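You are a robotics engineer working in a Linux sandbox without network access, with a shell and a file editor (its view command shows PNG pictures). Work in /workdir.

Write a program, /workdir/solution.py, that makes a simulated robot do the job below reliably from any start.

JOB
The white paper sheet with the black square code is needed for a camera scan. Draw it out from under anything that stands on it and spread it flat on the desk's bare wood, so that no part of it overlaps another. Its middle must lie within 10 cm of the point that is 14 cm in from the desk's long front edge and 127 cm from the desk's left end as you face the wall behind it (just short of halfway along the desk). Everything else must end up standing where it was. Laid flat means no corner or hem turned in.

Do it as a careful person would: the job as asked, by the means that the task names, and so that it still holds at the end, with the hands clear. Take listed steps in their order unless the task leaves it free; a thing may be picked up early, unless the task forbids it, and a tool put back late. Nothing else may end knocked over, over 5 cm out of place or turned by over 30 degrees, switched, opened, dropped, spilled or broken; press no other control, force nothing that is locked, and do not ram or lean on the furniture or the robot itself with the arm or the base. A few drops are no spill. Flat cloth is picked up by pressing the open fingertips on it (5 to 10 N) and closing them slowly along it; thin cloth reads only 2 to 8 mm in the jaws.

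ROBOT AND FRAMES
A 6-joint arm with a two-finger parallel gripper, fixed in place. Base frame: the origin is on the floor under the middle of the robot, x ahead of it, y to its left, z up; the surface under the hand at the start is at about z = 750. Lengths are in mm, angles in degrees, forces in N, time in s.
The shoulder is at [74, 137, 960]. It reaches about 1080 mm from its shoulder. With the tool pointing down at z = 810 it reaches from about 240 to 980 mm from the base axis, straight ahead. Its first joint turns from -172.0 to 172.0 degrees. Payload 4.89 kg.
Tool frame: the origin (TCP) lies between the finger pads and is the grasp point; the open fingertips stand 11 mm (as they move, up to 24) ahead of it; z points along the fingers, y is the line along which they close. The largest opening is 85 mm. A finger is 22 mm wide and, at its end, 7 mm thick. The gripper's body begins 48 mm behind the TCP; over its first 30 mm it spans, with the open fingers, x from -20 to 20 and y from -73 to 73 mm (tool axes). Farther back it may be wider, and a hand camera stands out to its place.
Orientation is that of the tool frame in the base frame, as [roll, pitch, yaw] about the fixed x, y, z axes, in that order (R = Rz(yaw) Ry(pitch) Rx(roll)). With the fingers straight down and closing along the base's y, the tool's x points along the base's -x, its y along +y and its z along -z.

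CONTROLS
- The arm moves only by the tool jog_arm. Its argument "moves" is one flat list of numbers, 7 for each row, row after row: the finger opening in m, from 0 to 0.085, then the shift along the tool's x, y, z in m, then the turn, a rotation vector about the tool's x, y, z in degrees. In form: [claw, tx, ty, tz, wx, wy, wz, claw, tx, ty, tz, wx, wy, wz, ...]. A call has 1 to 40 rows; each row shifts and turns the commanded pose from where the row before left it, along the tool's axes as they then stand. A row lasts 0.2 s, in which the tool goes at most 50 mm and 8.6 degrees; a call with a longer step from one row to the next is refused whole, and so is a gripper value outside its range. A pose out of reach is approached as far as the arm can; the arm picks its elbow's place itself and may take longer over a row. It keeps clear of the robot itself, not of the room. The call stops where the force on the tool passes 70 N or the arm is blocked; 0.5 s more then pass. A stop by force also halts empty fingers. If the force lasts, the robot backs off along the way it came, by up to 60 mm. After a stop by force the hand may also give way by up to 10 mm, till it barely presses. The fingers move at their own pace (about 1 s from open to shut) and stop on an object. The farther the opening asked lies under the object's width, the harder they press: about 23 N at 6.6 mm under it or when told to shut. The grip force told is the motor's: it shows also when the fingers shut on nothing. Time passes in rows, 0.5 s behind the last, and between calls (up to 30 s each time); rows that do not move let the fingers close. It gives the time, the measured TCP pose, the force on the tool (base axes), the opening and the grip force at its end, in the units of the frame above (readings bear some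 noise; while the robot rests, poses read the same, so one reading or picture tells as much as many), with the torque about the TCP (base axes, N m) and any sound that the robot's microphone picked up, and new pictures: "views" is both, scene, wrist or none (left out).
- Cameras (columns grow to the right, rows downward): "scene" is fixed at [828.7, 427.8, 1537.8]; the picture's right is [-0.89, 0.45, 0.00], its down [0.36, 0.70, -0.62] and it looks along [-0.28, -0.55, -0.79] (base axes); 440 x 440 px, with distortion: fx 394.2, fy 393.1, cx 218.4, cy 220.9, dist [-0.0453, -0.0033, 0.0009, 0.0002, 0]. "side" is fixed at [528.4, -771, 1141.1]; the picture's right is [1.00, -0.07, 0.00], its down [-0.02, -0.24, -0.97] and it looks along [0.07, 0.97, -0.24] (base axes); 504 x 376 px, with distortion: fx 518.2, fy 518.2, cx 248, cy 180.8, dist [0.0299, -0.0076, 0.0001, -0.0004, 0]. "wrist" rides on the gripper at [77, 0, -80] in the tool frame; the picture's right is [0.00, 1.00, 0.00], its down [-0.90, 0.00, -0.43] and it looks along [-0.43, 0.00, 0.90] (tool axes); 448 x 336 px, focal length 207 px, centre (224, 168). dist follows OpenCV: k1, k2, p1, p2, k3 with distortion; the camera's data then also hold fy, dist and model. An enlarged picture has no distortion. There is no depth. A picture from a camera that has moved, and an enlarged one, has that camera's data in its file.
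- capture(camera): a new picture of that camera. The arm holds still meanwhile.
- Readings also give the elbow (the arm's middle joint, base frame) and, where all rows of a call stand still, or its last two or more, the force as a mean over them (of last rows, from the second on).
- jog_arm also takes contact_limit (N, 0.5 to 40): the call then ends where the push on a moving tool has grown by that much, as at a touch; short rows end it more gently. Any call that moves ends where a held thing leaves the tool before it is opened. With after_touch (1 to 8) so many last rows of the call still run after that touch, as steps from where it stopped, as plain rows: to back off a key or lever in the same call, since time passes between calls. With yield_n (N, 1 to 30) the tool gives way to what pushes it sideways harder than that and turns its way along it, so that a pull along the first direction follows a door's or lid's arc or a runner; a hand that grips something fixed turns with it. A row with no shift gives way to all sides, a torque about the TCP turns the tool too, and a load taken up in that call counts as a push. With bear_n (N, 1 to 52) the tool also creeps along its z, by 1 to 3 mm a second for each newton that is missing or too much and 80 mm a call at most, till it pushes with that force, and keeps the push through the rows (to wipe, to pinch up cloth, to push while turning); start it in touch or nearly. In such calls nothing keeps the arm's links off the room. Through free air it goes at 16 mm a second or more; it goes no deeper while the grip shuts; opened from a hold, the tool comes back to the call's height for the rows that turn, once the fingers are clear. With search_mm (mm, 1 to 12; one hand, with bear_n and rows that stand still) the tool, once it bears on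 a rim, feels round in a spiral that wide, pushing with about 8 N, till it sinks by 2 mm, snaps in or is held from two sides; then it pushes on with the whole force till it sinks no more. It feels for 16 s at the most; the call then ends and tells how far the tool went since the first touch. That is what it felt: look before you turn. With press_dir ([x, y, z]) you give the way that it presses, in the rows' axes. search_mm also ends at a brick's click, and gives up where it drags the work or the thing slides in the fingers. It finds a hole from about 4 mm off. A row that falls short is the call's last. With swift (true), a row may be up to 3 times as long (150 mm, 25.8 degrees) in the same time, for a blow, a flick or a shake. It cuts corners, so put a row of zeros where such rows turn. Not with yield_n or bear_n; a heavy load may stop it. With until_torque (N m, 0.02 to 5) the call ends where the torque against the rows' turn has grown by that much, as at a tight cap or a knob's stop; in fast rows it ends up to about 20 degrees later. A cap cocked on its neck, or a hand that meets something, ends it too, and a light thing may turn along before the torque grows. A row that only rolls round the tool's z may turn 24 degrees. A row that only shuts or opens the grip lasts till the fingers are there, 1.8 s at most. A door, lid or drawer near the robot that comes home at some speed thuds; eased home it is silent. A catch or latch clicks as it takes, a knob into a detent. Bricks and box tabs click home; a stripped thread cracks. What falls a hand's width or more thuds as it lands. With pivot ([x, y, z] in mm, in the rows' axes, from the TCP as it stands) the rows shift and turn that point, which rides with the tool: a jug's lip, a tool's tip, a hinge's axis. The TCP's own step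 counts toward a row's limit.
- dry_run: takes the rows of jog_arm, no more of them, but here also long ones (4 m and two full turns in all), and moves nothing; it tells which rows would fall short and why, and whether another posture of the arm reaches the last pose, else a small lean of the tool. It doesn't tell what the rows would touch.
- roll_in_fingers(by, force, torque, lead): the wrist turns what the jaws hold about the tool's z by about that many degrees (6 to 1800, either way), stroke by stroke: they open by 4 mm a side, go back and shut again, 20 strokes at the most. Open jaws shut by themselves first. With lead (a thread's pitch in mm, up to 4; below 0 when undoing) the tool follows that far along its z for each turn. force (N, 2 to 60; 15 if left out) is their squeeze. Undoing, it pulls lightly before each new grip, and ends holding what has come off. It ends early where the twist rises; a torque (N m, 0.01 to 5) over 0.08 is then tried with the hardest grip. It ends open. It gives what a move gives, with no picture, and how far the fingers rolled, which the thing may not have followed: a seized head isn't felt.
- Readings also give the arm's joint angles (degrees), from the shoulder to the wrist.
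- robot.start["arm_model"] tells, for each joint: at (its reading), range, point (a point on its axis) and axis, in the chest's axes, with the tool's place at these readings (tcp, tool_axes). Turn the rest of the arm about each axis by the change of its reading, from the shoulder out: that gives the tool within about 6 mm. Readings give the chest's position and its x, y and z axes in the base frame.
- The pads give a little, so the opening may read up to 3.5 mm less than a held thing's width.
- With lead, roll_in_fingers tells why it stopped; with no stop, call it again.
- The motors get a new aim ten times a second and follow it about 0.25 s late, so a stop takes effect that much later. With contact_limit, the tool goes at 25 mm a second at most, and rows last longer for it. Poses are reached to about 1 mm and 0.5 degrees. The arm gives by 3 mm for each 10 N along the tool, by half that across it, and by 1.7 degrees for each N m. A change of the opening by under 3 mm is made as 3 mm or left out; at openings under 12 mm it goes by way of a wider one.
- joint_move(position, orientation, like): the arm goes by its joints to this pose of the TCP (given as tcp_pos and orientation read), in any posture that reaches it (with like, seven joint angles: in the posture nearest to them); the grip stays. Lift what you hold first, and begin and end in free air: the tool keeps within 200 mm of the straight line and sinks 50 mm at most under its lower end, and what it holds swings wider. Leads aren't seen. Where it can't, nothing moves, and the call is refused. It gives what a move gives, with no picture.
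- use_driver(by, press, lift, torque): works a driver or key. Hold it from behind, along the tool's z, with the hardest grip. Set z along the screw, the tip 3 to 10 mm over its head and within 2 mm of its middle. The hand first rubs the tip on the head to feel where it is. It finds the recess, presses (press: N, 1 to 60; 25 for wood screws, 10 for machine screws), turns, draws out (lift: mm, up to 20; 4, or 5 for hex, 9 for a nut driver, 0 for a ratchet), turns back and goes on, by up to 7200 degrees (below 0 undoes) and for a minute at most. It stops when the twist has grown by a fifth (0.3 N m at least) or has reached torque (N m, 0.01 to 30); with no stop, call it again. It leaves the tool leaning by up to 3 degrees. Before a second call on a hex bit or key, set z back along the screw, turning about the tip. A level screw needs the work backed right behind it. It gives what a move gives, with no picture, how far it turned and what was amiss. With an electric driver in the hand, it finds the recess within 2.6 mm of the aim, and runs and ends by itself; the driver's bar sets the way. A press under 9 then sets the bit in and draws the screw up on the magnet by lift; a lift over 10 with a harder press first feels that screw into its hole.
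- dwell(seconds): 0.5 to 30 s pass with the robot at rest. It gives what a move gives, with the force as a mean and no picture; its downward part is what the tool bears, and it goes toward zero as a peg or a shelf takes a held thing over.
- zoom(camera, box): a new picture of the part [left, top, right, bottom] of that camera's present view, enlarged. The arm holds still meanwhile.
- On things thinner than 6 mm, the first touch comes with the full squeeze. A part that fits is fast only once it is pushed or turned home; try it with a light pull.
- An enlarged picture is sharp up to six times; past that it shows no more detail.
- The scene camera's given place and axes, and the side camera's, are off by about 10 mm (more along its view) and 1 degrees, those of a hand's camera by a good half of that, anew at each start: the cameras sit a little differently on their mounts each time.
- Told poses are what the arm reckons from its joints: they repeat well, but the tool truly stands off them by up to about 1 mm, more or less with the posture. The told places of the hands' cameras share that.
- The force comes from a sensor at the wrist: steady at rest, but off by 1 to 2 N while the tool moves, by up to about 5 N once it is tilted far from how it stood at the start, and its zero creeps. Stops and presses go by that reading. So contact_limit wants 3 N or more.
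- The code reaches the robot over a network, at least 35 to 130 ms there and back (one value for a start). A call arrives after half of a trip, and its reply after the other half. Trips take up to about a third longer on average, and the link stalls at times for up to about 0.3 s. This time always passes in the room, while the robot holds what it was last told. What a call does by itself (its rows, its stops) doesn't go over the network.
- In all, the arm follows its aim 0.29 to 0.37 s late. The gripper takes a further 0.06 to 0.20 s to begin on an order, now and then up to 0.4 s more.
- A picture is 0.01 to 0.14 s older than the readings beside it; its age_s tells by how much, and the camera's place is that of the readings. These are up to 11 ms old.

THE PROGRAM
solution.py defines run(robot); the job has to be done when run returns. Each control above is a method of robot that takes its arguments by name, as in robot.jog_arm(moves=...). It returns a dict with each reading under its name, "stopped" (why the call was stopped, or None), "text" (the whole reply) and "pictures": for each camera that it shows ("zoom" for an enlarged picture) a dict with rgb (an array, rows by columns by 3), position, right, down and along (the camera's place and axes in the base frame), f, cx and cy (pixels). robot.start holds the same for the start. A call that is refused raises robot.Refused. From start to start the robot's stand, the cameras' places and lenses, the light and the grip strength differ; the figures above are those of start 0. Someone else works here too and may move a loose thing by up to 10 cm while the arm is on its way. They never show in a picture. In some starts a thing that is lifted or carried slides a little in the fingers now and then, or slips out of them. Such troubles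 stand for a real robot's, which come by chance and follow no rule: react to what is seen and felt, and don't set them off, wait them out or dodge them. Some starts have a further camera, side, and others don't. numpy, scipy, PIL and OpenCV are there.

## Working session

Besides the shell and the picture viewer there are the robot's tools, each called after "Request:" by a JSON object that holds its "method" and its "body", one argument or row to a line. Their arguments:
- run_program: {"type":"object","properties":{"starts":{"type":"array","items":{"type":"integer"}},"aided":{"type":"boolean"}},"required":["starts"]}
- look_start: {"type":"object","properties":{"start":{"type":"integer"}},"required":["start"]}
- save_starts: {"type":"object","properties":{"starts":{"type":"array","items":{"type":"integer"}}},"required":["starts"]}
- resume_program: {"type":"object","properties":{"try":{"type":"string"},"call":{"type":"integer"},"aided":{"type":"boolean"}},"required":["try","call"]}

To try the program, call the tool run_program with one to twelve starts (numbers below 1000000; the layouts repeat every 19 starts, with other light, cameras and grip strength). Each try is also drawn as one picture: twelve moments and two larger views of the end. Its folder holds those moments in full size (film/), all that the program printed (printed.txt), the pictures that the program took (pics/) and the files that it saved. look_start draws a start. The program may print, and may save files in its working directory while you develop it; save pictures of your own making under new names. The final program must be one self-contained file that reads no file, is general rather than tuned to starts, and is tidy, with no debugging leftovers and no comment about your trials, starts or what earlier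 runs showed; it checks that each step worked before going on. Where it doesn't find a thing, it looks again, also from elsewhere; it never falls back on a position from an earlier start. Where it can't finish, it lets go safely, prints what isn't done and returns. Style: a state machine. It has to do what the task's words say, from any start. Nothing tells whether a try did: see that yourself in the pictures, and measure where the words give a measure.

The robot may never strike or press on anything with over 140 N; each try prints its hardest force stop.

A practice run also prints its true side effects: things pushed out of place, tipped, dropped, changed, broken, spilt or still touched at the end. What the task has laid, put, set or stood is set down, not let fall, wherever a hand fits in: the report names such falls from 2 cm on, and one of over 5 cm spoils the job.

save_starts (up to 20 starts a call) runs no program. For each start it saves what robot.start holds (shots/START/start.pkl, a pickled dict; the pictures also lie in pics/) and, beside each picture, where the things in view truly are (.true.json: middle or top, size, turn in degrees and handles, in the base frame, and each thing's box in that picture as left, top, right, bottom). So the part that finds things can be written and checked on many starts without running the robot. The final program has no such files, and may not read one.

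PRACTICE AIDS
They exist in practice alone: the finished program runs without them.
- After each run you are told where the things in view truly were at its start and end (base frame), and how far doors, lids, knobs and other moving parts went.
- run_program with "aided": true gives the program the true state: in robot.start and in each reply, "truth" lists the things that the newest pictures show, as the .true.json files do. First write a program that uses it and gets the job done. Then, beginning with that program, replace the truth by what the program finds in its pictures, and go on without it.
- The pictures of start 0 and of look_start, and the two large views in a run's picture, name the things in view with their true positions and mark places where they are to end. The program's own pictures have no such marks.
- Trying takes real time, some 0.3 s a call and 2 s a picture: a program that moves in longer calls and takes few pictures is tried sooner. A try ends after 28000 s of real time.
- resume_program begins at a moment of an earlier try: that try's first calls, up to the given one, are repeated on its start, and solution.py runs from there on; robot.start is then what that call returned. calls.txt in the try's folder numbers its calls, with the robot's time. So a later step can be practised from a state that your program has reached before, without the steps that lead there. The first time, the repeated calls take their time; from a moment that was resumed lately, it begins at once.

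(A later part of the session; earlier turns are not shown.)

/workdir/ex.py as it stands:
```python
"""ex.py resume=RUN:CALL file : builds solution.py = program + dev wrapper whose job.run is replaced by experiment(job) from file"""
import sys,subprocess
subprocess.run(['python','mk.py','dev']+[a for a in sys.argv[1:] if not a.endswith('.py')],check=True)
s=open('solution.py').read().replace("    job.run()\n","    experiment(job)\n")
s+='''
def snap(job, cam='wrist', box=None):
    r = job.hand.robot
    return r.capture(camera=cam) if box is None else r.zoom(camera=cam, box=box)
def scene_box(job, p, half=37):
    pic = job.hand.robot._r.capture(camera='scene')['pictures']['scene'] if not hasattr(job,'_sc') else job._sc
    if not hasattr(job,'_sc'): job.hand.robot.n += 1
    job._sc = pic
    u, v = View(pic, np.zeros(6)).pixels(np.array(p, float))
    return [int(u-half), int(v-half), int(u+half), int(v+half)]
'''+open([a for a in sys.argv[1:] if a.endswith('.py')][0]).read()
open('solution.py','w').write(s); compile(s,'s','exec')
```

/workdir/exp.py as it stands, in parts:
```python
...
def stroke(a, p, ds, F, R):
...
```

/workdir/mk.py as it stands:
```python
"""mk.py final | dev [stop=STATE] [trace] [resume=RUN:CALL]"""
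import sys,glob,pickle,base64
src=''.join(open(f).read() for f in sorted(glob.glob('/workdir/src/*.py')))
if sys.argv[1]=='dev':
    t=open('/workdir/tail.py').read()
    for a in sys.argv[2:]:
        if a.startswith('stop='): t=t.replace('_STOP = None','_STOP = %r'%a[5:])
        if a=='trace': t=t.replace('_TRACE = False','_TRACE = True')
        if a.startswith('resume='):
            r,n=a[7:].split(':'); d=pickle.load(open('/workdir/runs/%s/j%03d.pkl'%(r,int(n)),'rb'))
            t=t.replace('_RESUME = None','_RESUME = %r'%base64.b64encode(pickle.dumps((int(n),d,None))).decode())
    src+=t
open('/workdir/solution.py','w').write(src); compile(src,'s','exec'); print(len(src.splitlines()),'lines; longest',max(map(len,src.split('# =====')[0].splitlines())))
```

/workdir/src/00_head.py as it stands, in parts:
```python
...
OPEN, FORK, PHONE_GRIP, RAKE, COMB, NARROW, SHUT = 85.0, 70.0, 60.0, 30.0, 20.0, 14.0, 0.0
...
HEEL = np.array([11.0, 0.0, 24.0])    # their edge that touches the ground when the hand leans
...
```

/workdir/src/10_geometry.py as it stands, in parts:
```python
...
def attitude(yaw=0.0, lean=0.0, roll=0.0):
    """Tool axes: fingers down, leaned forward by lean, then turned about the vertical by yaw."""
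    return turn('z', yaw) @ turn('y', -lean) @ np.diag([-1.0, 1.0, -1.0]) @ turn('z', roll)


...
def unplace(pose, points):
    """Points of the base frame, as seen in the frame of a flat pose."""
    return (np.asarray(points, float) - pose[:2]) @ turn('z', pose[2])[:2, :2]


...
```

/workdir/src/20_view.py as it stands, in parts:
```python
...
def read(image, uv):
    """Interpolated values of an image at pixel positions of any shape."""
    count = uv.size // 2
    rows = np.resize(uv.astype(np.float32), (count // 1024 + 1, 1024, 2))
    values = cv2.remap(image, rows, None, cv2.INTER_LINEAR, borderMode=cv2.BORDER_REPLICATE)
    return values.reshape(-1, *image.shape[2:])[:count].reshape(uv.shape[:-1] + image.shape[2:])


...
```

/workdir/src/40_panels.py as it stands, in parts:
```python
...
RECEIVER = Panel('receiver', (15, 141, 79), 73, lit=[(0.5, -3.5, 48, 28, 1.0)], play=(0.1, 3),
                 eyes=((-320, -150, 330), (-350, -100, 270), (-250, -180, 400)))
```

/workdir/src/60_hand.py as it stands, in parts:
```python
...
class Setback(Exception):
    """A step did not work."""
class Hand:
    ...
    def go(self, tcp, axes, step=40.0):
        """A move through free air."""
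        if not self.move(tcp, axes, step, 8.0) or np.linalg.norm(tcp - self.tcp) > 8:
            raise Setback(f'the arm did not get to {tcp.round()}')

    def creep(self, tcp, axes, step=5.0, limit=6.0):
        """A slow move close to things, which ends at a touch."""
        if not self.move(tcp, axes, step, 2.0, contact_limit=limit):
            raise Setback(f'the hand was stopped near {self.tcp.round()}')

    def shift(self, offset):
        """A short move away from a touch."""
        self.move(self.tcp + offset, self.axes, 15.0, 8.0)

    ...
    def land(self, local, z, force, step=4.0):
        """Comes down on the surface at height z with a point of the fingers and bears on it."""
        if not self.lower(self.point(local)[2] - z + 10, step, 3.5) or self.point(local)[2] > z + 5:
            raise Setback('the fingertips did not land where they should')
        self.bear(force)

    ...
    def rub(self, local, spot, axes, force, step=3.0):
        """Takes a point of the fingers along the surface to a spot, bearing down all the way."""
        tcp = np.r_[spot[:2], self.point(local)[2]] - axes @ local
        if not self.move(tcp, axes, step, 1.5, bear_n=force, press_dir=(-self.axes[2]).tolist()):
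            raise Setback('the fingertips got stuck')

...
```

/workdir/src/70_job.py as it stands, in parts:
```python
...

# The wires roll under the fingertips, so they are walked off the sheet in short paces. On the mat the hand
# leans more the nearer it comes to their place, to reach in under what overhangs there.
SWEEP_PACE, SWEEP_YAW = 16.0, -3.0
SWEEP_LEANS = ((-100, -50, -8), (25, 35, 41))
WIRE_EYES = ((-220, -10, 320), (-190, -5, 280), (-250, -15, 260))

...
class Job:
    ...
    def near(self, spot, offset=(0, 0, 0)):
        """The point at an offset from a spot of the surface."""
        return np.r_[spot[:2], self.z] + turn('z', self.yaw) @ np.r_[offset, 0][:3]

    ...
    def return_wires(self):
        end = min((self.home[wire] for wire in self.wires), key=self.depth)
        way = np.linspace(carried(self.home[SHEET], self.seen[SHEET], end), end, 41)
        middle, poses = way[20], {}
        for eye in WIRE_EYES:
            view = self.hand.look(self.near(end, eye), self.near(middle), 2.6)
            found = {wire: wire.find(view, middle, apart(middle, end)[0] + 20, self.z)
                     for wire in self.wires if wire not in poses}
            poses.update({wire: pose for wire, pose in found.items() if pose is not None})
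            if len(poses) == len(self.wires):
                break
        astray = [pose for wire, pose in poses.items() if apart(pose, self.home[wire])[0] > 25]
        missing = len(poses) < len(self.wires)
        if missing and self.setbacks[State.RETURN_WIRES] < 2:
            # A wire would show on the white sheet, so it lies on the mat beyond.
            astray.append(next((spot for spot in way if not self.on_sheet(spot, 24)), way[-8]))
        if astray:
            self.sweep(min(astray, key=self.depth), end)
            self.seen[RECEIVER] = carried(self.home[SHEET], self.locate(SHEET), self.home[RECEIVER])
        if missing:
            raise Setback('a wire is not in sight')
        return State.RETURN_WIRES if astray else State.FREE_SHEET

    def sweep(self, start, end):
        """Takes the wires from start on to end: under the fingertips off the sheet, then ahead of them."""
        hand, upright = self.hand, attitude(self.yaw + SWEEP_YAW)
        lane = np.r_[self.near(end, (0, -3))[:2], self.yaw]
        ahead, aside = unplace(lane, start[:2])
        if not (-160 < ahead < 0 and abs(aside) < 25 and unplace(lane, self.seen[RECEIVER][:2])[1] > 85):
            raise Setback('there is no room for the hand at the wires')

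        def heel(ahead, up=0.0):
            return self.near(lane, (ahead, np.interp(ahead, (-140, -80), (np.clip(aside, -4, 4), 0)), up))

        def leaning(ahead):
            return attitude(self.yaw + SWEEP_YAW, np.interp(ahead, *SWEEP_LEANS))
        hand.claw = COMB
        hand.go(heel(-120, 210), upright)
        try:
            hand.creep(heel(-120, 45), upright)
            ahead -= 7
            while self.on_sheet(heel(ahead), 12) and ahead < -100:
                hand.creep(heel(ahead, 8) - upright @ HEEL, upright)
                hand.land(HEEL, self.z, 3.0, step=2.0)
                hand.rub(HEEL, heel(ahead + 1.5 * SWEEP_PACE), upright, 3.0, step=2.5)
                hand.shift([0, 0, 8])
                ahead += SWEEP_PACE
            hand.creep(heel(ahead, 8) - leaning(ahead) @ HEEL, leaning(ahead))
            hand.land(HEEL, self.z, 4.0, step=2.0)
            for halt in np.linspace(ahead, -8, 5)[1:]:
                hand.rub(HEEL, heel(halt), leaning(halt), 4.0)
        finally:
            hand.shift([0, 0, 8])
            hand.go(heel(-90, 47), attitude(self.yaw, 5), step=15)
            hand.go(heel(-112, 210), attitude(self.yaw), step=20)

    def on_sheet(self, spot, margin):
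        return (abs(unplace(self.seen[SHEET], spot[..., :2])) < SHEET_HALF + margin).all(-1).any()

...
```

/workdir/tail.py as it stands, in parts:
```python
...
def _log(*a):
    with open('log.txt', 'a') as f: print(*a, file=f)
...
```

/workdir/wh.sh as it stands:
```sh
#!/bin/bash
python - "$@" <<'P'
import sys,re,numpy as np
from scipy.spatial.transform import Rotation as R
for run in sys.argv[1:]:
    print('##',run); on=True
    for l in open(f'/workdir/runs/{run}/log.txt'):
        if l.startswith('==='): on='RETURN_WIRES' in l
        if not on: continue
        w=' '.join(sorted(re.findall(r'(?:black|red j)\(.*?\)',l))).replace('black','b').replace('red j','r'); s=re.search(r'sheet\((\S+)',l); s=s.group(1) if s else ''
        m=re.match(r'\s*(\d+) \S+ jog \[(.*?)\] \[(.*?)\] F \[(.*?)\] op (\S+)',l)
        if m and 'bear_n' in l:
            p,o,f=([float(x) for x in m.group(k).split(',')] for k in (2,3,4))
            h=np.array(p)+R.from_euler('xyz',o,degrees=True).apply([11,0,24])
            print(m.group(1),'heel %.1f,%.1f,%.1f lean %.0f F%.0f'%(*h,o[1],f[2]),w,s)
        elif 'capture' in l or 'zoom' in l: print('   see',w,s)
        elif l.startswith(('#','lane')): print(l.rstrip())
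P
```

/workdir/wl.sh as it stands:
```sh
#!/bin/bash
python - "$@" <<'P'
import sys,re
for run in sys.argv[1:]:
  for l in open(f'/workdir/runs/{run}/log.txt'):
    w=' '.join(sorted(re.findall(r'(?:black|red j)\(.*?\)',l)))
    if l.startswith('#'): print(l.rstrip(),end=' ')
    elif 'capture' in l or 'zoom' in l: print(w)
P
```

Request:
{"method": "resume_program", "body": {
  "try": "055_start241",
  "call": 98,
  "aided": true
}}

```text
start 241: the program ran to its end; ended at 184 s after 14 calls; force stops 0; side effects: phone was pushed out of place; black jumper was pushed out of place; picture: runs/062_start241/film.png
truly, at the start (base frame, mm): marker sheet middle [917.0, -37.0, 753.0], its own corners [[877.0, 140.0, 753.0], [763.0, -134.0, 753.0], [957.0, -215.0, 753.0], [1071.0, 60.0, 754.0]], 100% lying open; desk front strip top [600.0, -420.0, 750.0], turned -90.0 degrees; propeller nut middle [659.0, 297.0, 907.0], turned -90.0 degrees; aisle side heavy motor middle [659.0, 297.0, 860.0], turned to -0.0 degrees (shut 0.0, open 360.0); usb stick middle [844.0, 195.0, 758.0], turned -4.0 degrees
truly, at the end (base frame, mm): marker sheet middle [785.0, -30.0, 752.0], its own corners [[752.0, 148.0, 756.0], [627.0, -121.0, 750.0], [817.0, -209.0, 753.0], [942.0, 60.0, 753.0]], 100% lying open; desk front strip top [600.0, -420.0, 750.0], turned -90.0 degrees; black jumper wire middle [927.0, -21.0, 755.0]; red jumper wire middle [928.0, -24.0, 754.0]; desk mat middle [983.0, -128.0, 751.0], turned -88.0 degrees; inner heavy motor middle [1034.0, -36.0, 864.0], turned to 0.0 degrees (shut 0.0, open 360.0); receiver stand middle [851.0, 77.0, 770.0], turned to 58.0 degrees (shut 0.0, open 58.0); inner whip aerial middle [833.0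, 36.0, 875.0], turned to -0.1 degrees (shut 0.0, open 75.0); propeller nut middle [1034.0, -36.0, 911.0], turned -90.0 degrees; video receiver middle [811.0, 78.0, 793.0], turned -92.0 degrees; outer whip aerial middle [835.0, 112.0, 877.0], turned to -0.2 degrees (shut 0.0, open 75.0); aisle side small motor middle [856.0, -206.0, 857.0], turned to -0.0 degrees (shut 0.0, open 360.0); aisle side propeller middle [850.0, -190.0, 870.0], turned -90.0 degrees; long-legged drone middle [1014.0, -232.0, 828.0], turned -90.0 degrees; cream flight battery middle [983.0, -190.0, 881.0], turned -90.0 degrees; usb stick middle [843.0, 195.0, 758.0], turned -4.0 degrees
truly, parts that move: aisle side heavy motor turns from 0 (shut) to 360 (open) degrees: -0 at the start, -0 to -0 on the way, 0 at the end; aisle side small motor turns from 0 (shut) to 360 (open) degrees: 0 at the start, 0 to 0 on the way, -0 at the end; battery strap turns from 0 (shut) to 150 (open) degrees: -0 at the start, -0 to -0 on the way, -0 at the end; phone stand turns from 0 (shut) to 44 (open) degrees: 44 at the start, 43.8 to 44 on the way, 43.8 at the end; outer small motor turns from 0 (shut) to 360 (open) degrees: -0 at the start, -0 to -0 on the way, -0 at the end; inner whip aerial turns from 0 (shut) to 75 (open) degrees: -0 at the start, -0.1 to -0 on the way, -0.1 at the end; outer whip aerial turns from 0 (shut) to 75 (open) degrees: -0 at the start, -0.2 to -0 on the way, -0.2 at the end; inner heavy motor turns from 0 (shut) to 360 (open) degrees: -0 at the start, -0 to -0 on the way, 0 at the end
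```

```bash
cd /workdir && ./wh.sh 062_start241
```

```text
## 062_start241
lane [1021.6  -19.9    0.3] -134.22301630182585 -0.7194721298198629 [887.3 -21.3   0. ]
104 heel 879.0,-21.5,754.1 lean 5 F3 b(878,-21,754 a-8 top755) r(889,-24,754 a-7 top754) 784,-30,-24.9
105 heel 885.7,-21.0,754.3 lean 5 F3 b(884,-21,754 a-8 top756) r(890,-24,754 a-6 top754) 784,-30,-24.9
106 heel 897.3,-21.1,754.2 lean 5 F3 b(893,-22,755 a-2 top757) r(896,-24,754 a-5 top754) 784,-30,-24.9
107 heel 904.7,-20.9,754.1 lean 5 F5 b(901,-21,755 a-2 top757) r(903,-24,754 a-5 top755) 784,-30,-24.9
108 heel 914.4,-20.7,754.2 lean 5 F5 b(910,-21,755 a-1 top758) r(912,-24,754 a-5 top754) 784,-30,-24.9
109 heel 924.4,-21.1,754.2 lean 5 F3 b(920,-21,755 a-2 top758) r(921,-24,754 a-6 top754) 784,-30,-24.9
110 heel 932.1,-20.4,754.6 lean 5 F2 b(927,-21,755 a1 top759) r(928,-24,754 a-5 top754) 784,-30,-24.9
   see b(927,-21,755 a2 top757) r(928,-24,754 a-5 top754) 784,-30,-24.9
```

```bash
cd /workdir && cat > e1.py <<'E'
def experiment(job):
    hand = job.hand; hand.claw = COMB
    end = min((job.home[w] for w in job.wires), key=job.depth)
    lane = np.r_[job.near(end, (0, -3))[:2], job.yaw]
    heel = lambda ahead, up=0.0, left=0.0: job.near(lane, (ahead, left, up))
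    lean = lambda a: attitude(job.yaw + SWEEP_YAW, a)
    def probe(label):
        hand.shift([0, 0, 8]); _log('#', label); snap(job); hand.land(HEEL, job.z, 4.0, step=2.0)
    hand.rub(HEEL, heel(-20), lean(39), 4.0); probe('back 12')
    hand.rub(HEEL, heel(-32), lean(45), 6.0); probe('back, more lean')
    hand.rub(HEEL, heel(-32, left=10), lean(39), 6.0); probe('left')
    hand.rub(HEEL, heel(-32, left=-5), lean(39), 6.0); probe('right')
    hand.rub(HEEL, heel(-80), lean(15), 4.0); probe('back, less lean')
    hand.rub(HEEL, heel(-95), lean(3), 4.0); probe('back, upright')
E
python ex.py trace resume=056_start241:122 e1.py
```

```text
1318 lines; longest 113
```

Request:
{"method": "resume_program", "body": {
  "try": "055_start241",
  "call": 122,
  "aided": true
}}

```text
start 241: the program ran to its end; ended at 252 s after 31 calls; force stops 0; side effects: phone was pushed out of place; desk mat is still touched; black jumper is still touched; picture: runs/063_start241/film.png
truly, at the start (base frame, mm): marker sheet middle [917.0, -37.0, 753.0], its own corners [[877.0, 140.0, 753.0], [763.0, -134.0, 753.0], [957.0, -215.0, 753.0], [1071.0, 60.0, 754.0]], 100% lying open; desk front strip top [600.0, -420.0, 750.0], turned -90.0 degrees; propeller nut middle [659.0, 297.0, 907.0], turned -90.0 degrees; aisle side heavy motor middle [659.0, 297.0, 860.0], turned to -0.0 degrees (shut 0.0, open 360.0); usb stick middle [844.0, 195.0, 758.0], turned -4.0 degrees
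truly, at the end (base frame, mm): marker sheet middle [785.0, -30.0, 752.0], its own corners [[751.0, 148.0, 756.0], [628.0, -121.0, 750.0], [818.0, -209.0, 753.0], [942.0, 61.0, 753.0]], 100% lying open; desk front strip top [600.0, -420.0, 750.0], turned -90.0 degrees; black jumper wire middle [938.0, -24.0, 758.0]; red jumper wire middle [984.0, -31.0, 756.0]; desk mat middle [983.0, -128.0, 751.0], turned -88.0 degrees; receiver stand middle [851.0, 78.0, 770.0], turned to 58.0 degrees (shut 0.0, open 58.0); inner heavy motor middle [1034.0, -36.0, 864.0], turned to 0.0 degrees (shut 0.0, open 360.0); video receiver middle [811.0, 79.0, 793.0], turned -90.0 degrees; propeller nut middle [1034.0, -36.0, 911.0], turned -90.0 degrees; outer whip aerial middle [834.0, 113.0, 877.0], turned to -0.3 degrees (shut 0.0, open 75.0); aisle side small motor middle [856.0, -206.0, 857.0], turned to -0.0 degrees (shut 0.0, open 360.0); aisle side propeller middle [850.0, -190.0, 870.0], turned -90.0 degrees; lock nut middle [856.0, -206.0, 877.0], turned -90.0 degrees; long-legged drone middle [1014.0, -232.0, 828.0], turned -90.0 degrees; usb stick middle [843.0, 195.0, 758.0], turned -4.0 degrees; cream flight battery middle [983.0, -190.0, 881.0], turned -90.0 degrees
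truly, parts that move: aisle side heavy motor turns from 0 (shut) to 360 (open) degrees: -0 at the start, -0 to -0 on the way, -0 at the end; inner heavy motor turns from 0 (shut) to 360 (open) degrees: 0 at the start, 0 to 0 on the way, 0 at the end; receiver stand turns from 0 (shut) to 58 (open) degrees: 58 at the start, 58 to 58 on the way, 58 at the end; inner whip aerial turns from 0 (shut) to 75 (open) degrees: -0.2 at the start, -0.4 to -0.2 on the way, -0.4 at the end; outer whip aerial turns from 0 (shut) to 75 (open) degrees: -0.2 at the start, -0.3 to -0.2 on the way, -0.3 at the end; battery strap turns from 0 (shut) to 150 (open) degrees: -0 at the start, -0 to -0 on the way, -0 at the end; aisle side small motor turns from 0 (shut) to 360 (open) degrees: -0 at the start, -0 to -0 on the way, -0 at the end; inner small motor turns from 0 (shut) to 360 (open) degrees: -0 at the start, -0 to -0 on the way, -0 at the end
```

```bash
cd /workdir && ./wl.sh 063_start241
```

```text
# back 12 black(989,-21,759 a-40 top767) red j(994,-26,754 a-20 top756)
# back, more lean black(985,-17,757 a-58 top761) red j(985,-25,755 a-31 top761)
# left black(989,-8,757 a-73 top761) red j(982,-24,756 a-25 top765)
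# right black(986,-22,758 a-68 top760) red j(984,-31,756 a-38 top765)
# back, less lean black(954,-23,759 a86 top768) red j(984,-31,756 a-38 top765)
# back, upright black(939,-23,760 a86 top771) red j(984,-31,756 a-38 top765)
```

```bash
cd /workdir && python - <<'E'
p='src/70_job.py'; s=open(p).read()
a=s.index("# The wires roll under the fingertips"); b=s.index("WIRE_EYES =")
s=s[:a]+'''# The wires are swept back in one stroke. Over the sheet the fingertips rest on the wires alone and lean just
# enough to keep them from slipping out behind. On the mat the hand leans more the nearer it comes to their
# place, to reach in under what overhangs there.
SWEEP_OVERLAP, SWEEP_YAW, SHEET_LEAN = 10.0, -3.0, 5.5
MAT_LEANS = ((-110, -92, -50, -8), (SHEET_LEAN, 26, 35, 41))
'''+s[b:]
a=s.index("    def sweep(self, start, end):"); b=s.index("    def on_sheet(self")
s=s[:a]+'''    def sweep(self, start, end):
        """Takes the wires from start on to end: under the fingertips off the sheet, then ahead of them."""
        hand, yaw = self.hand, self.yaw + SWEEP_YAW
        lane = np.r_[self.near(end, (0, -3))[:2], self.yaw]
        ahead, aside = unplace(lane, start[:2])
        if not (-160 < ahead < 0 and abs(aside) < 25 and unplace(lane, self.seen[RECEIVER][:2])[1] > 85):
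            raise Setback('there is no room for the hand at the wires')

        def heel(ahead, up=0.0):
            return self.near(lane, (ahead, np.interp(ahead, (-140, -80), (np.clip(aside, -4, 4), 0)), up))
        edge = first = ahead - SWEEP_OVERLAP
        while self.on_sheet(heel(edge), 9):
            edge += 1
        halts = [(halt, SHEET_LEAN) for halt in (first, (first + edge) / 2, edge) if edge > first]
        halts += [(halt, np.interp(halt, *MAT_LEANS)) for halt in np.linspace(edge, -8, 7)[bool(halts):]]
        axes = attitude(yaw, halts[0][1])
        hand.claw = COMB
        hand.go(heel(-120, 210), attitude(yaw))
        try:
            hand.creep(heel(-120, 45), attitude(yaw))
            hand.creep(heel(first, 8) - axes @ HEEL, axes)
            hand.land(HEEL, self.z, 3.5, step=2.0)
            for halt, lean in halts[1:]:
                hand.rub(HEEL, heel(halt), attitude(yaw, lean), 3.5, step=2.5)
        finally:
            hand.shift([0, 0, 8])
            hand.go(heel(-90, 47), attitude(self.yaw, 5), step=15)
            hand.go(heel(-112, 210), attitude(self.yaw), step=20)

'''+s[b:]
s=s.replace("if not self.on_sheet(spot, 24)), way[-8]))","if not self.on_sheet(spot, 19)), way[-8]))")
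open(p,'w').write(s)
E
python mk.py dev trace stop=FREE_SHEET resume=056_start241:98
```

```text
1315 lines; longest 113
```

Request:
{"method": "resume_program", "body": {
  "try": "055_start241",
  "call": 98,
  "aided": true
}}

```text
start 241: the program ran to its end; ended at 209 s after 23 calls; force stops 0; side effects: phone was pushed out of place; picture: runs/064_start241/film.png
truly, at the start (base frame, mm): marker sheet middle [917.0, -37.0, 753.0], its own corners [[877.0, 140.0, 753.0], [763.0, -134.0, 753.0], [957.0, -215.0, 753.0], [1071.0, 60.0, 754.0]], 100% lying open; desk front strip top [600.0, -420.0, 750.0], turned -90.0 degrees; propeller nut middle [659.0, 297.0, 907.0], turned -90.0 degrees; aisle side heavy motor middle [659.0, 297.0, 860.0], turned to -0.0 degrees (shut 0.0, open 360.0); usb stick middle [844.0, 195.0, 758.0], turned -4.0 degrees
truly, at the end (base frame, mm): marker sheet middle [809.0, -42.0, 753.0], its own corners [[755.0, 132.0, 756.0], [663.0, -151.0, 750.0], [863.0, -216.0, 753.0], [955.0, 67.0, 753.0]], 100% lying open; desk front strip top [600.0, -420.0, 750.0], turned -90.0 degrees; inner whip aerial middle [848.0, 30.0, 875.0], turned to -0.2 degrees (shut 0.0, open 75.0); propeller nut middle [1034.0, -36.0, 911.0], turned -90.0 degrees; outer whip aerial middle [842.0, 106.0, 877.0], turned to -0.2 degrees (shut 0.0, open 75.0); receiver power button middle [828.0, 7.0, 825.0], slid to -0.0 (shut 0.0, open 1.0); inner heavy motor middle [1034.0, -36.0, 864.0], turned to 0.0 degrees (shut 0.0, open 360.0); lock nut middle [856.0, -206.0, 877.0], turned -90.0 degrees; aisle side propeller middle [850.0, -190.0, 870.0], turned -90.0 degrees; video receiver middle [822.0, 69.0, 793.0], turned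 -85.0 degrees; aisle side small motor middle [856.0, -206.0, 857.0], turned to -0.0 degrees (shut 0.0, open 360.0); inner small motor middle [1071.0, -82.0, 857.0], turned to -0.0 degrees (shut 0.0, open 360.0); receiver stand middle [861.0, 72.0, 770.0], turned to 58.0 degrees (shut 0.0, open 58.0); cream flight battery middle [983.0, -190.0, 881.0], turned -90.0 degrees; battery strap middle [1008.0, -233.0, 901.0], turned to -0.0 degrees (shut 0.0, open 150.0); black jumper wire middle [1004.0, -24.0, 755.0]
truly, parts that move: aisle side heavy motor turns from 0 (shut) to 360 (open) degrees: -0 at the start, -0 to -0 on the way, 0 at the end; inner whip aerial turns from 0 (shut) to 75 (open) degrees: -0.1 at the start, -0.2 to -0.1 on the way, -0.2 at the end; outer whip aerial turns from 0 (shut) to 75 (open) degrees: -0.1 at the start, -0.2 to -0.1 on the way, -0.2 at the end; receiver power button slides from 0 (shut) to 1 (open) mm: -0 at the start, -0 to -0 on the way, -0 at the end; inner heavy motor turns from 0 (shut) to 360 (open) degrees: 0 at the start, 0 to 0 on the way, 0 at the end; aisle side small motor turns from 0 (shut) to 360 (open) degrees: -0 at the start, -0 to -0 on the way, -0 at the end; inner small motor turns from 0 (shut) to 360 (open) degrees: -0 at the start, -0 to -0 on the way, -0 at the end; receiver stand turns from 0 (shut) to 58 (open) degrees: 58 at the start, 58 to 58 on the way, 58 at the end
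Done: the sheet lies flat in its place and the other things are back where they were.
```

```bash
cd /workdir && ./wh.sh 064_start241
```

```text
## 064_start241
   see b(878,-21,754 a-8 top754) r(889,-24,754 a-7 top754) 784,-30,-24.9
106 heel 877.9,-16.8,753.9 lean 5 F4 b(878,-21,754 a-9 top755) r(889,-24,754 a-7 top754) 784,-30,-24.9
107 heel 897.2,-17.3,754.1 lean 5 F3 b(896,-22,754 a-9 top755) r(900,-23,754 a-8 top754) 790,-33,-22.8
108 heel 916.1,-19.2,753.8 lean 6 F4 b(915,-24,754 a-9 top755) r(918,-25,754 a-10 top754) 802,-40,-19.6
109 heel 933.2,-20.2,753.7 lean 26 F3 b(926,-24,754 a-6 top754) r(928,-25,754 a-8 top754) 809,-42,-17.9
110 heel 948.8,-20.2,753.3 lean 30 F4 b(941,-24,754 a-7 top755) r(944,-25,754 a-8 top754) 809,-42,-18.0
111 heel 965.4,-20.2,753.8 lean 34 F3 b(957,-24,754 a-6 top755) r(960,-26,754 a-10 top754) 809,-42,-18.0
112 heel 981.5,-20.2,753.8 lean 36 F2 b(973,-24,754 a-7 top755) r(975,-27,754 a-11 top754) 809,-42,-18.0
113 heel 997.0,-19.7,754.2 lean 39 F3 b(988,-23,754 a-7 top756) r(990,-27,754 a-12 top754) 809,-42,-18.0
114 heel 1013.5,-20.4,754.7 lean 41 F2 b(1003,-24,755 a-8 top757) r(1006,-28,754 a-14 top754) 809,-42,-18.0
   see  809,-42,-18.0
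   see b(1004,-24,755 a-7 top758) r(1006,-28,754 a-14 top754) 809,-42,-18.0
```

```bash
cd /workdir && cat > e1.py <<'E'
LEANS, IN, LEFT = (2.5, 3.5, 6.0), 10.0, 3.5
def experiment(job):
    hand = job.hand
    end = min((job.home[w] for w in job.wires), key=job.depth)
    start = min((job.seen[w] for w in job.wires), key=job.depth)
    lane = np.r_[job.near(end, (0, -3))[:2], job.yaw]
    ahead, aside = unplace(lane, start[:2])
    heel = lambda ahead, up=0.0: job.near(lane, (ahead, np.interp(ahead, (-140, -80), (LEFT, 0)), up))
    first = ahead - IN
    axes = lambda a: attitude(job.yaw + SWEEP_YAW, np.interp(a, (first, first + 19, first + 38, first + 54), (*LEANS, 26)))
    hand.claw = COMB
    hand.go(heel(-120, 210), attitude(job.yaw + SWEEP_YAW))
    hand.creep(heel(-120, 45), axes(first))
    hand.creep(heel(first, 8) - axes(first) @ HEEL, axes(first))
    hand.land(HEEL, job.z, 3.5, step=2.0); snap(job)
    for a in first + np.array([19, 38, 54]):
        hand.rub(HEEL, heel(a), axes(a), 3.5, step=2.5); snap(job)
    hand.shift([0, 0, 8]); snap(job)
E
cat > cl.py <<'E'
import sys,glob,pickle,cv2,numpy as np
rows=[]
for run in sys.argv[1:]:
    ims=[]
    for f in sorted(glob.glob(f'/workdir/runs/{run}/v*.pkl'))[:4]:
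        im=pickle.load(open(f,'rb'))['rgb'][160:235,170:280].astype(np.float32)
        ims.append(cv2.resize((255*(im/255)**0.6).astype(np.uint8),None,fx=3.3,fy=3.3,interpolation=cv2.INTER_CUBIC))
    rows.append(np.hstack(ims))
cv2.imwrite('/workdir/pics/w.png',np.vstack(rows)[...,::-1])
E
python ex.py trace resume=056_start241:98 e1.py
```

```text
1315 lines; longest 113
```

Request:
{"method": "resume_program", "body": {
  "try": "055_start241",
  "call": 98,
  "aided": true
}}

```text
start 241: the program ran to its end; ended at 184 s after 15 calls; force stops 0; side effects: phone was pushed out of place; black jumper was pushed out of place; picture: runs/065_start241/film.png
truly, at the start (base frame, mm): marker sheet middle [917.0, -37.0, 753.0], its own corners [[877.0, 140.0, 753.0], [763.0, -134.0, 753.0], [957.0, -215.0, 753.0], [1071.0, 60.0, 754.0]], 100% lying open; desk front strip top [600.0, -420.0, 750.0], turned -90.0 degrees; propeller nut middle [659.0, 297.0, 907.0], turned -90.0 degrees; aisle side heavy motor middle [659.0, 297.0, 860.0], turned to -0.0 degrees (shut 0.0, open 360.0); usb stick middle [844.0, 195.0, 758.0], turned -4.0 degrees
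truly, at the end (base frame, mm): marker sheet middle [785.0, -30.0, 752.0], its own corners [[752.0, 148.0, 756.0], [628.0, -121.0, 750.0], [818.0, -209.0, 753.0], [943.0, 60.0, 753.0]], 100% lying open; desk front strip top [600.0, -420.0, 750.0], turned -90.0 degrees; black jumper wire middle [926.0, -23.0, 754.0]; red jumper wire middle [928.0, -26.0, 754.0]; desk mat middle [983.0, -128.0, 751.0], turned -88.0 degrees; receiver stand middle [851.0, 77.0, 770.0], turned to 58.0 degrees (shut 0.0, open 58.0); inner heavy motor middle [1034.0, -36.0, 864.0], turned to 0.0 degrees (shut 0.0, open 360.0); inner whip aerial middle [833.0, 36.0, 875.0], turned to -0.1 degrees (shut 0.0, open 75.0); video receiver middle [811.0, 78.0, 793.0], turned -91.0 degrees; propeller nut middle [1034.0, -36.0, 911.0], turned -90.0 degrees; outer whip aerial middle [836.0, 112.0, 877.0], turned to -0.2 degrees (shut 0.0, open 75.0); aisle side small motor middle [856.0, -206.0, 857.0], turned to -0.0 degrees (shut 0.0, open 360.0); aisle side propeller middle [850.0, -190.0, 870.0], turned -90.0 degrees; long-legged drone middle [1014.0, -232.0, 828.0], turned -90.0 degrees; usb stick middle [843.0, 195.0, 758.0], turned -4.0 degrees; cream flight battery middle [983.0, -190.0, 881.0], turned -90.0 degrees
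truly, parts that move: aisle side heavy motor turns from 0 (shut) to 360 (open) degrees: -0 at the start, -0 to -0 on the way, -0 at the end; inner whip aerial turns from 0 (shut) to 75 (open) degrees: -0.1 at the start, -0.1 to -0.1 on the way, -0.1 at the end; outer whip aerial turns from 0 (shut) to 75 (open) degrees: -0.1 at the start, -0.2 to -0.1 on the way, -0.2 at the end; receiver power button slides from 0 (shut) to 1 (open) mm: -0 at the start, -0 to -0 on the way, -0 at the end; inner heavy motor turns from 0 (shut) to 360 (open) degrees: 0 at the start, 0 to 0 on the way, 0 at the end; aisle side small motor turns from 0 (shut) to 360 (open) degrees: -0 at the start, -0 to -0 on the way, -0 at the end; inner small motor turns from 0 (shut) to 360 (open) degrees: -0 at the start, -0 to -0 on the way, -0 at the end; receiver stand turns from 0 (shut) to 58 (open) degrees: 58 at the start, 58 to 58 on the way, 58 at the end
```

```bash
cd /workdir && ./wh.sh 065_start241 | grep -v see; python cl.py 065_start241
```

```text
## 065_start241
104 heel 877.5,-17.5,754.2 lean 3 F3 b(878,-21,754 a-8 top755) r(889,-24,754 a-7 top754) 784,-30,-24.9
106 heel 895.9,-17.8,754.1 lean 3 F5 b(895,-21,754 a-9 top755) r(900,-23,754 a-13 top755) 784,-30,-24.9
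108 heel 915.4,-18.5,753.7 lean 6 F4 b(914,-22,754 a-9 top755) r(916,-24,754 a-11 top754) 785,-30,-24.9
110 heel 931.2,-19.2,753.2 lean 26 F3 b(926,-23,754 a-6 top754) r(928,-26,754 a-8 top754) 785,-30,-24.8
```

View /workdir/pics/w.png

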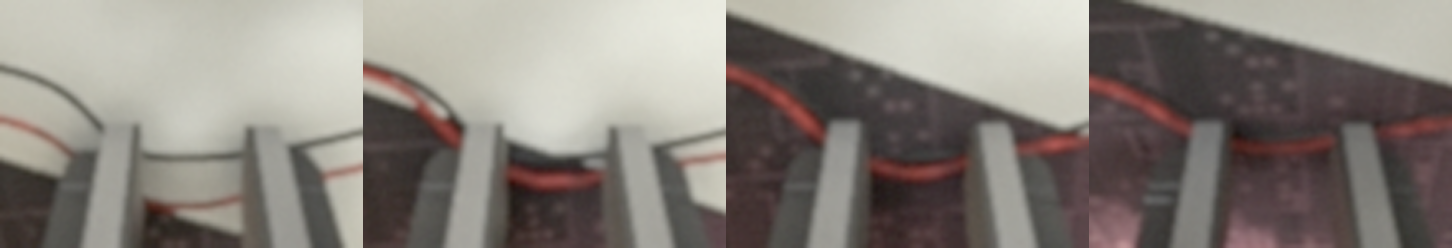

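```bash
cd /workdir && python - <<'E'
p='src/70_job.py'; s=open(p).read()
old="""SWEEP_OVERLAP, SWEEP_YAW, SHEET_LEAN = 10.0, -3.0, 5.5
MAT_LEANS = ((-110, -92, -50, -8), (SHEET_LEAN, 26, 35, 41))
"""
new="""SWEEP_OVERLAP, SWEEP_YAW = 10.0, -3.0
SHEET_LEANS = (2.5, 3.5, 5.5)
MAT_LEANS = ((-110, -92, -50, -8), (6, 26, 35, 41))
"""
assert old in s; s=s.replace(old,new)
old="""        halts = [(halt, SHEET_LEAN) for halt in (first, (first + edge) / 2, edge) if edge > first]
        halts += [(halt, np.interp(halt, *MAT_LEANS)) for halt in np.linspace(edge, -8, 7)[bool(halts):]]
"""
new="""        halts = [(halt, np.interp(halt, *MAT_LEANS)) for halt in np.linspace(edge, -8, 7)]
        if edge > first:
            halts[:1] = zip(np.linspace(first, edge, len(SHEET_LEANS)), SHEET_LEANS)
"""
assert old in s; s=s.replace(old,new)
open(p,'w').write(s)
E
python mk.py dev trace stop=FREE_SHEET
```

```text
1317 lines; longest 113
```

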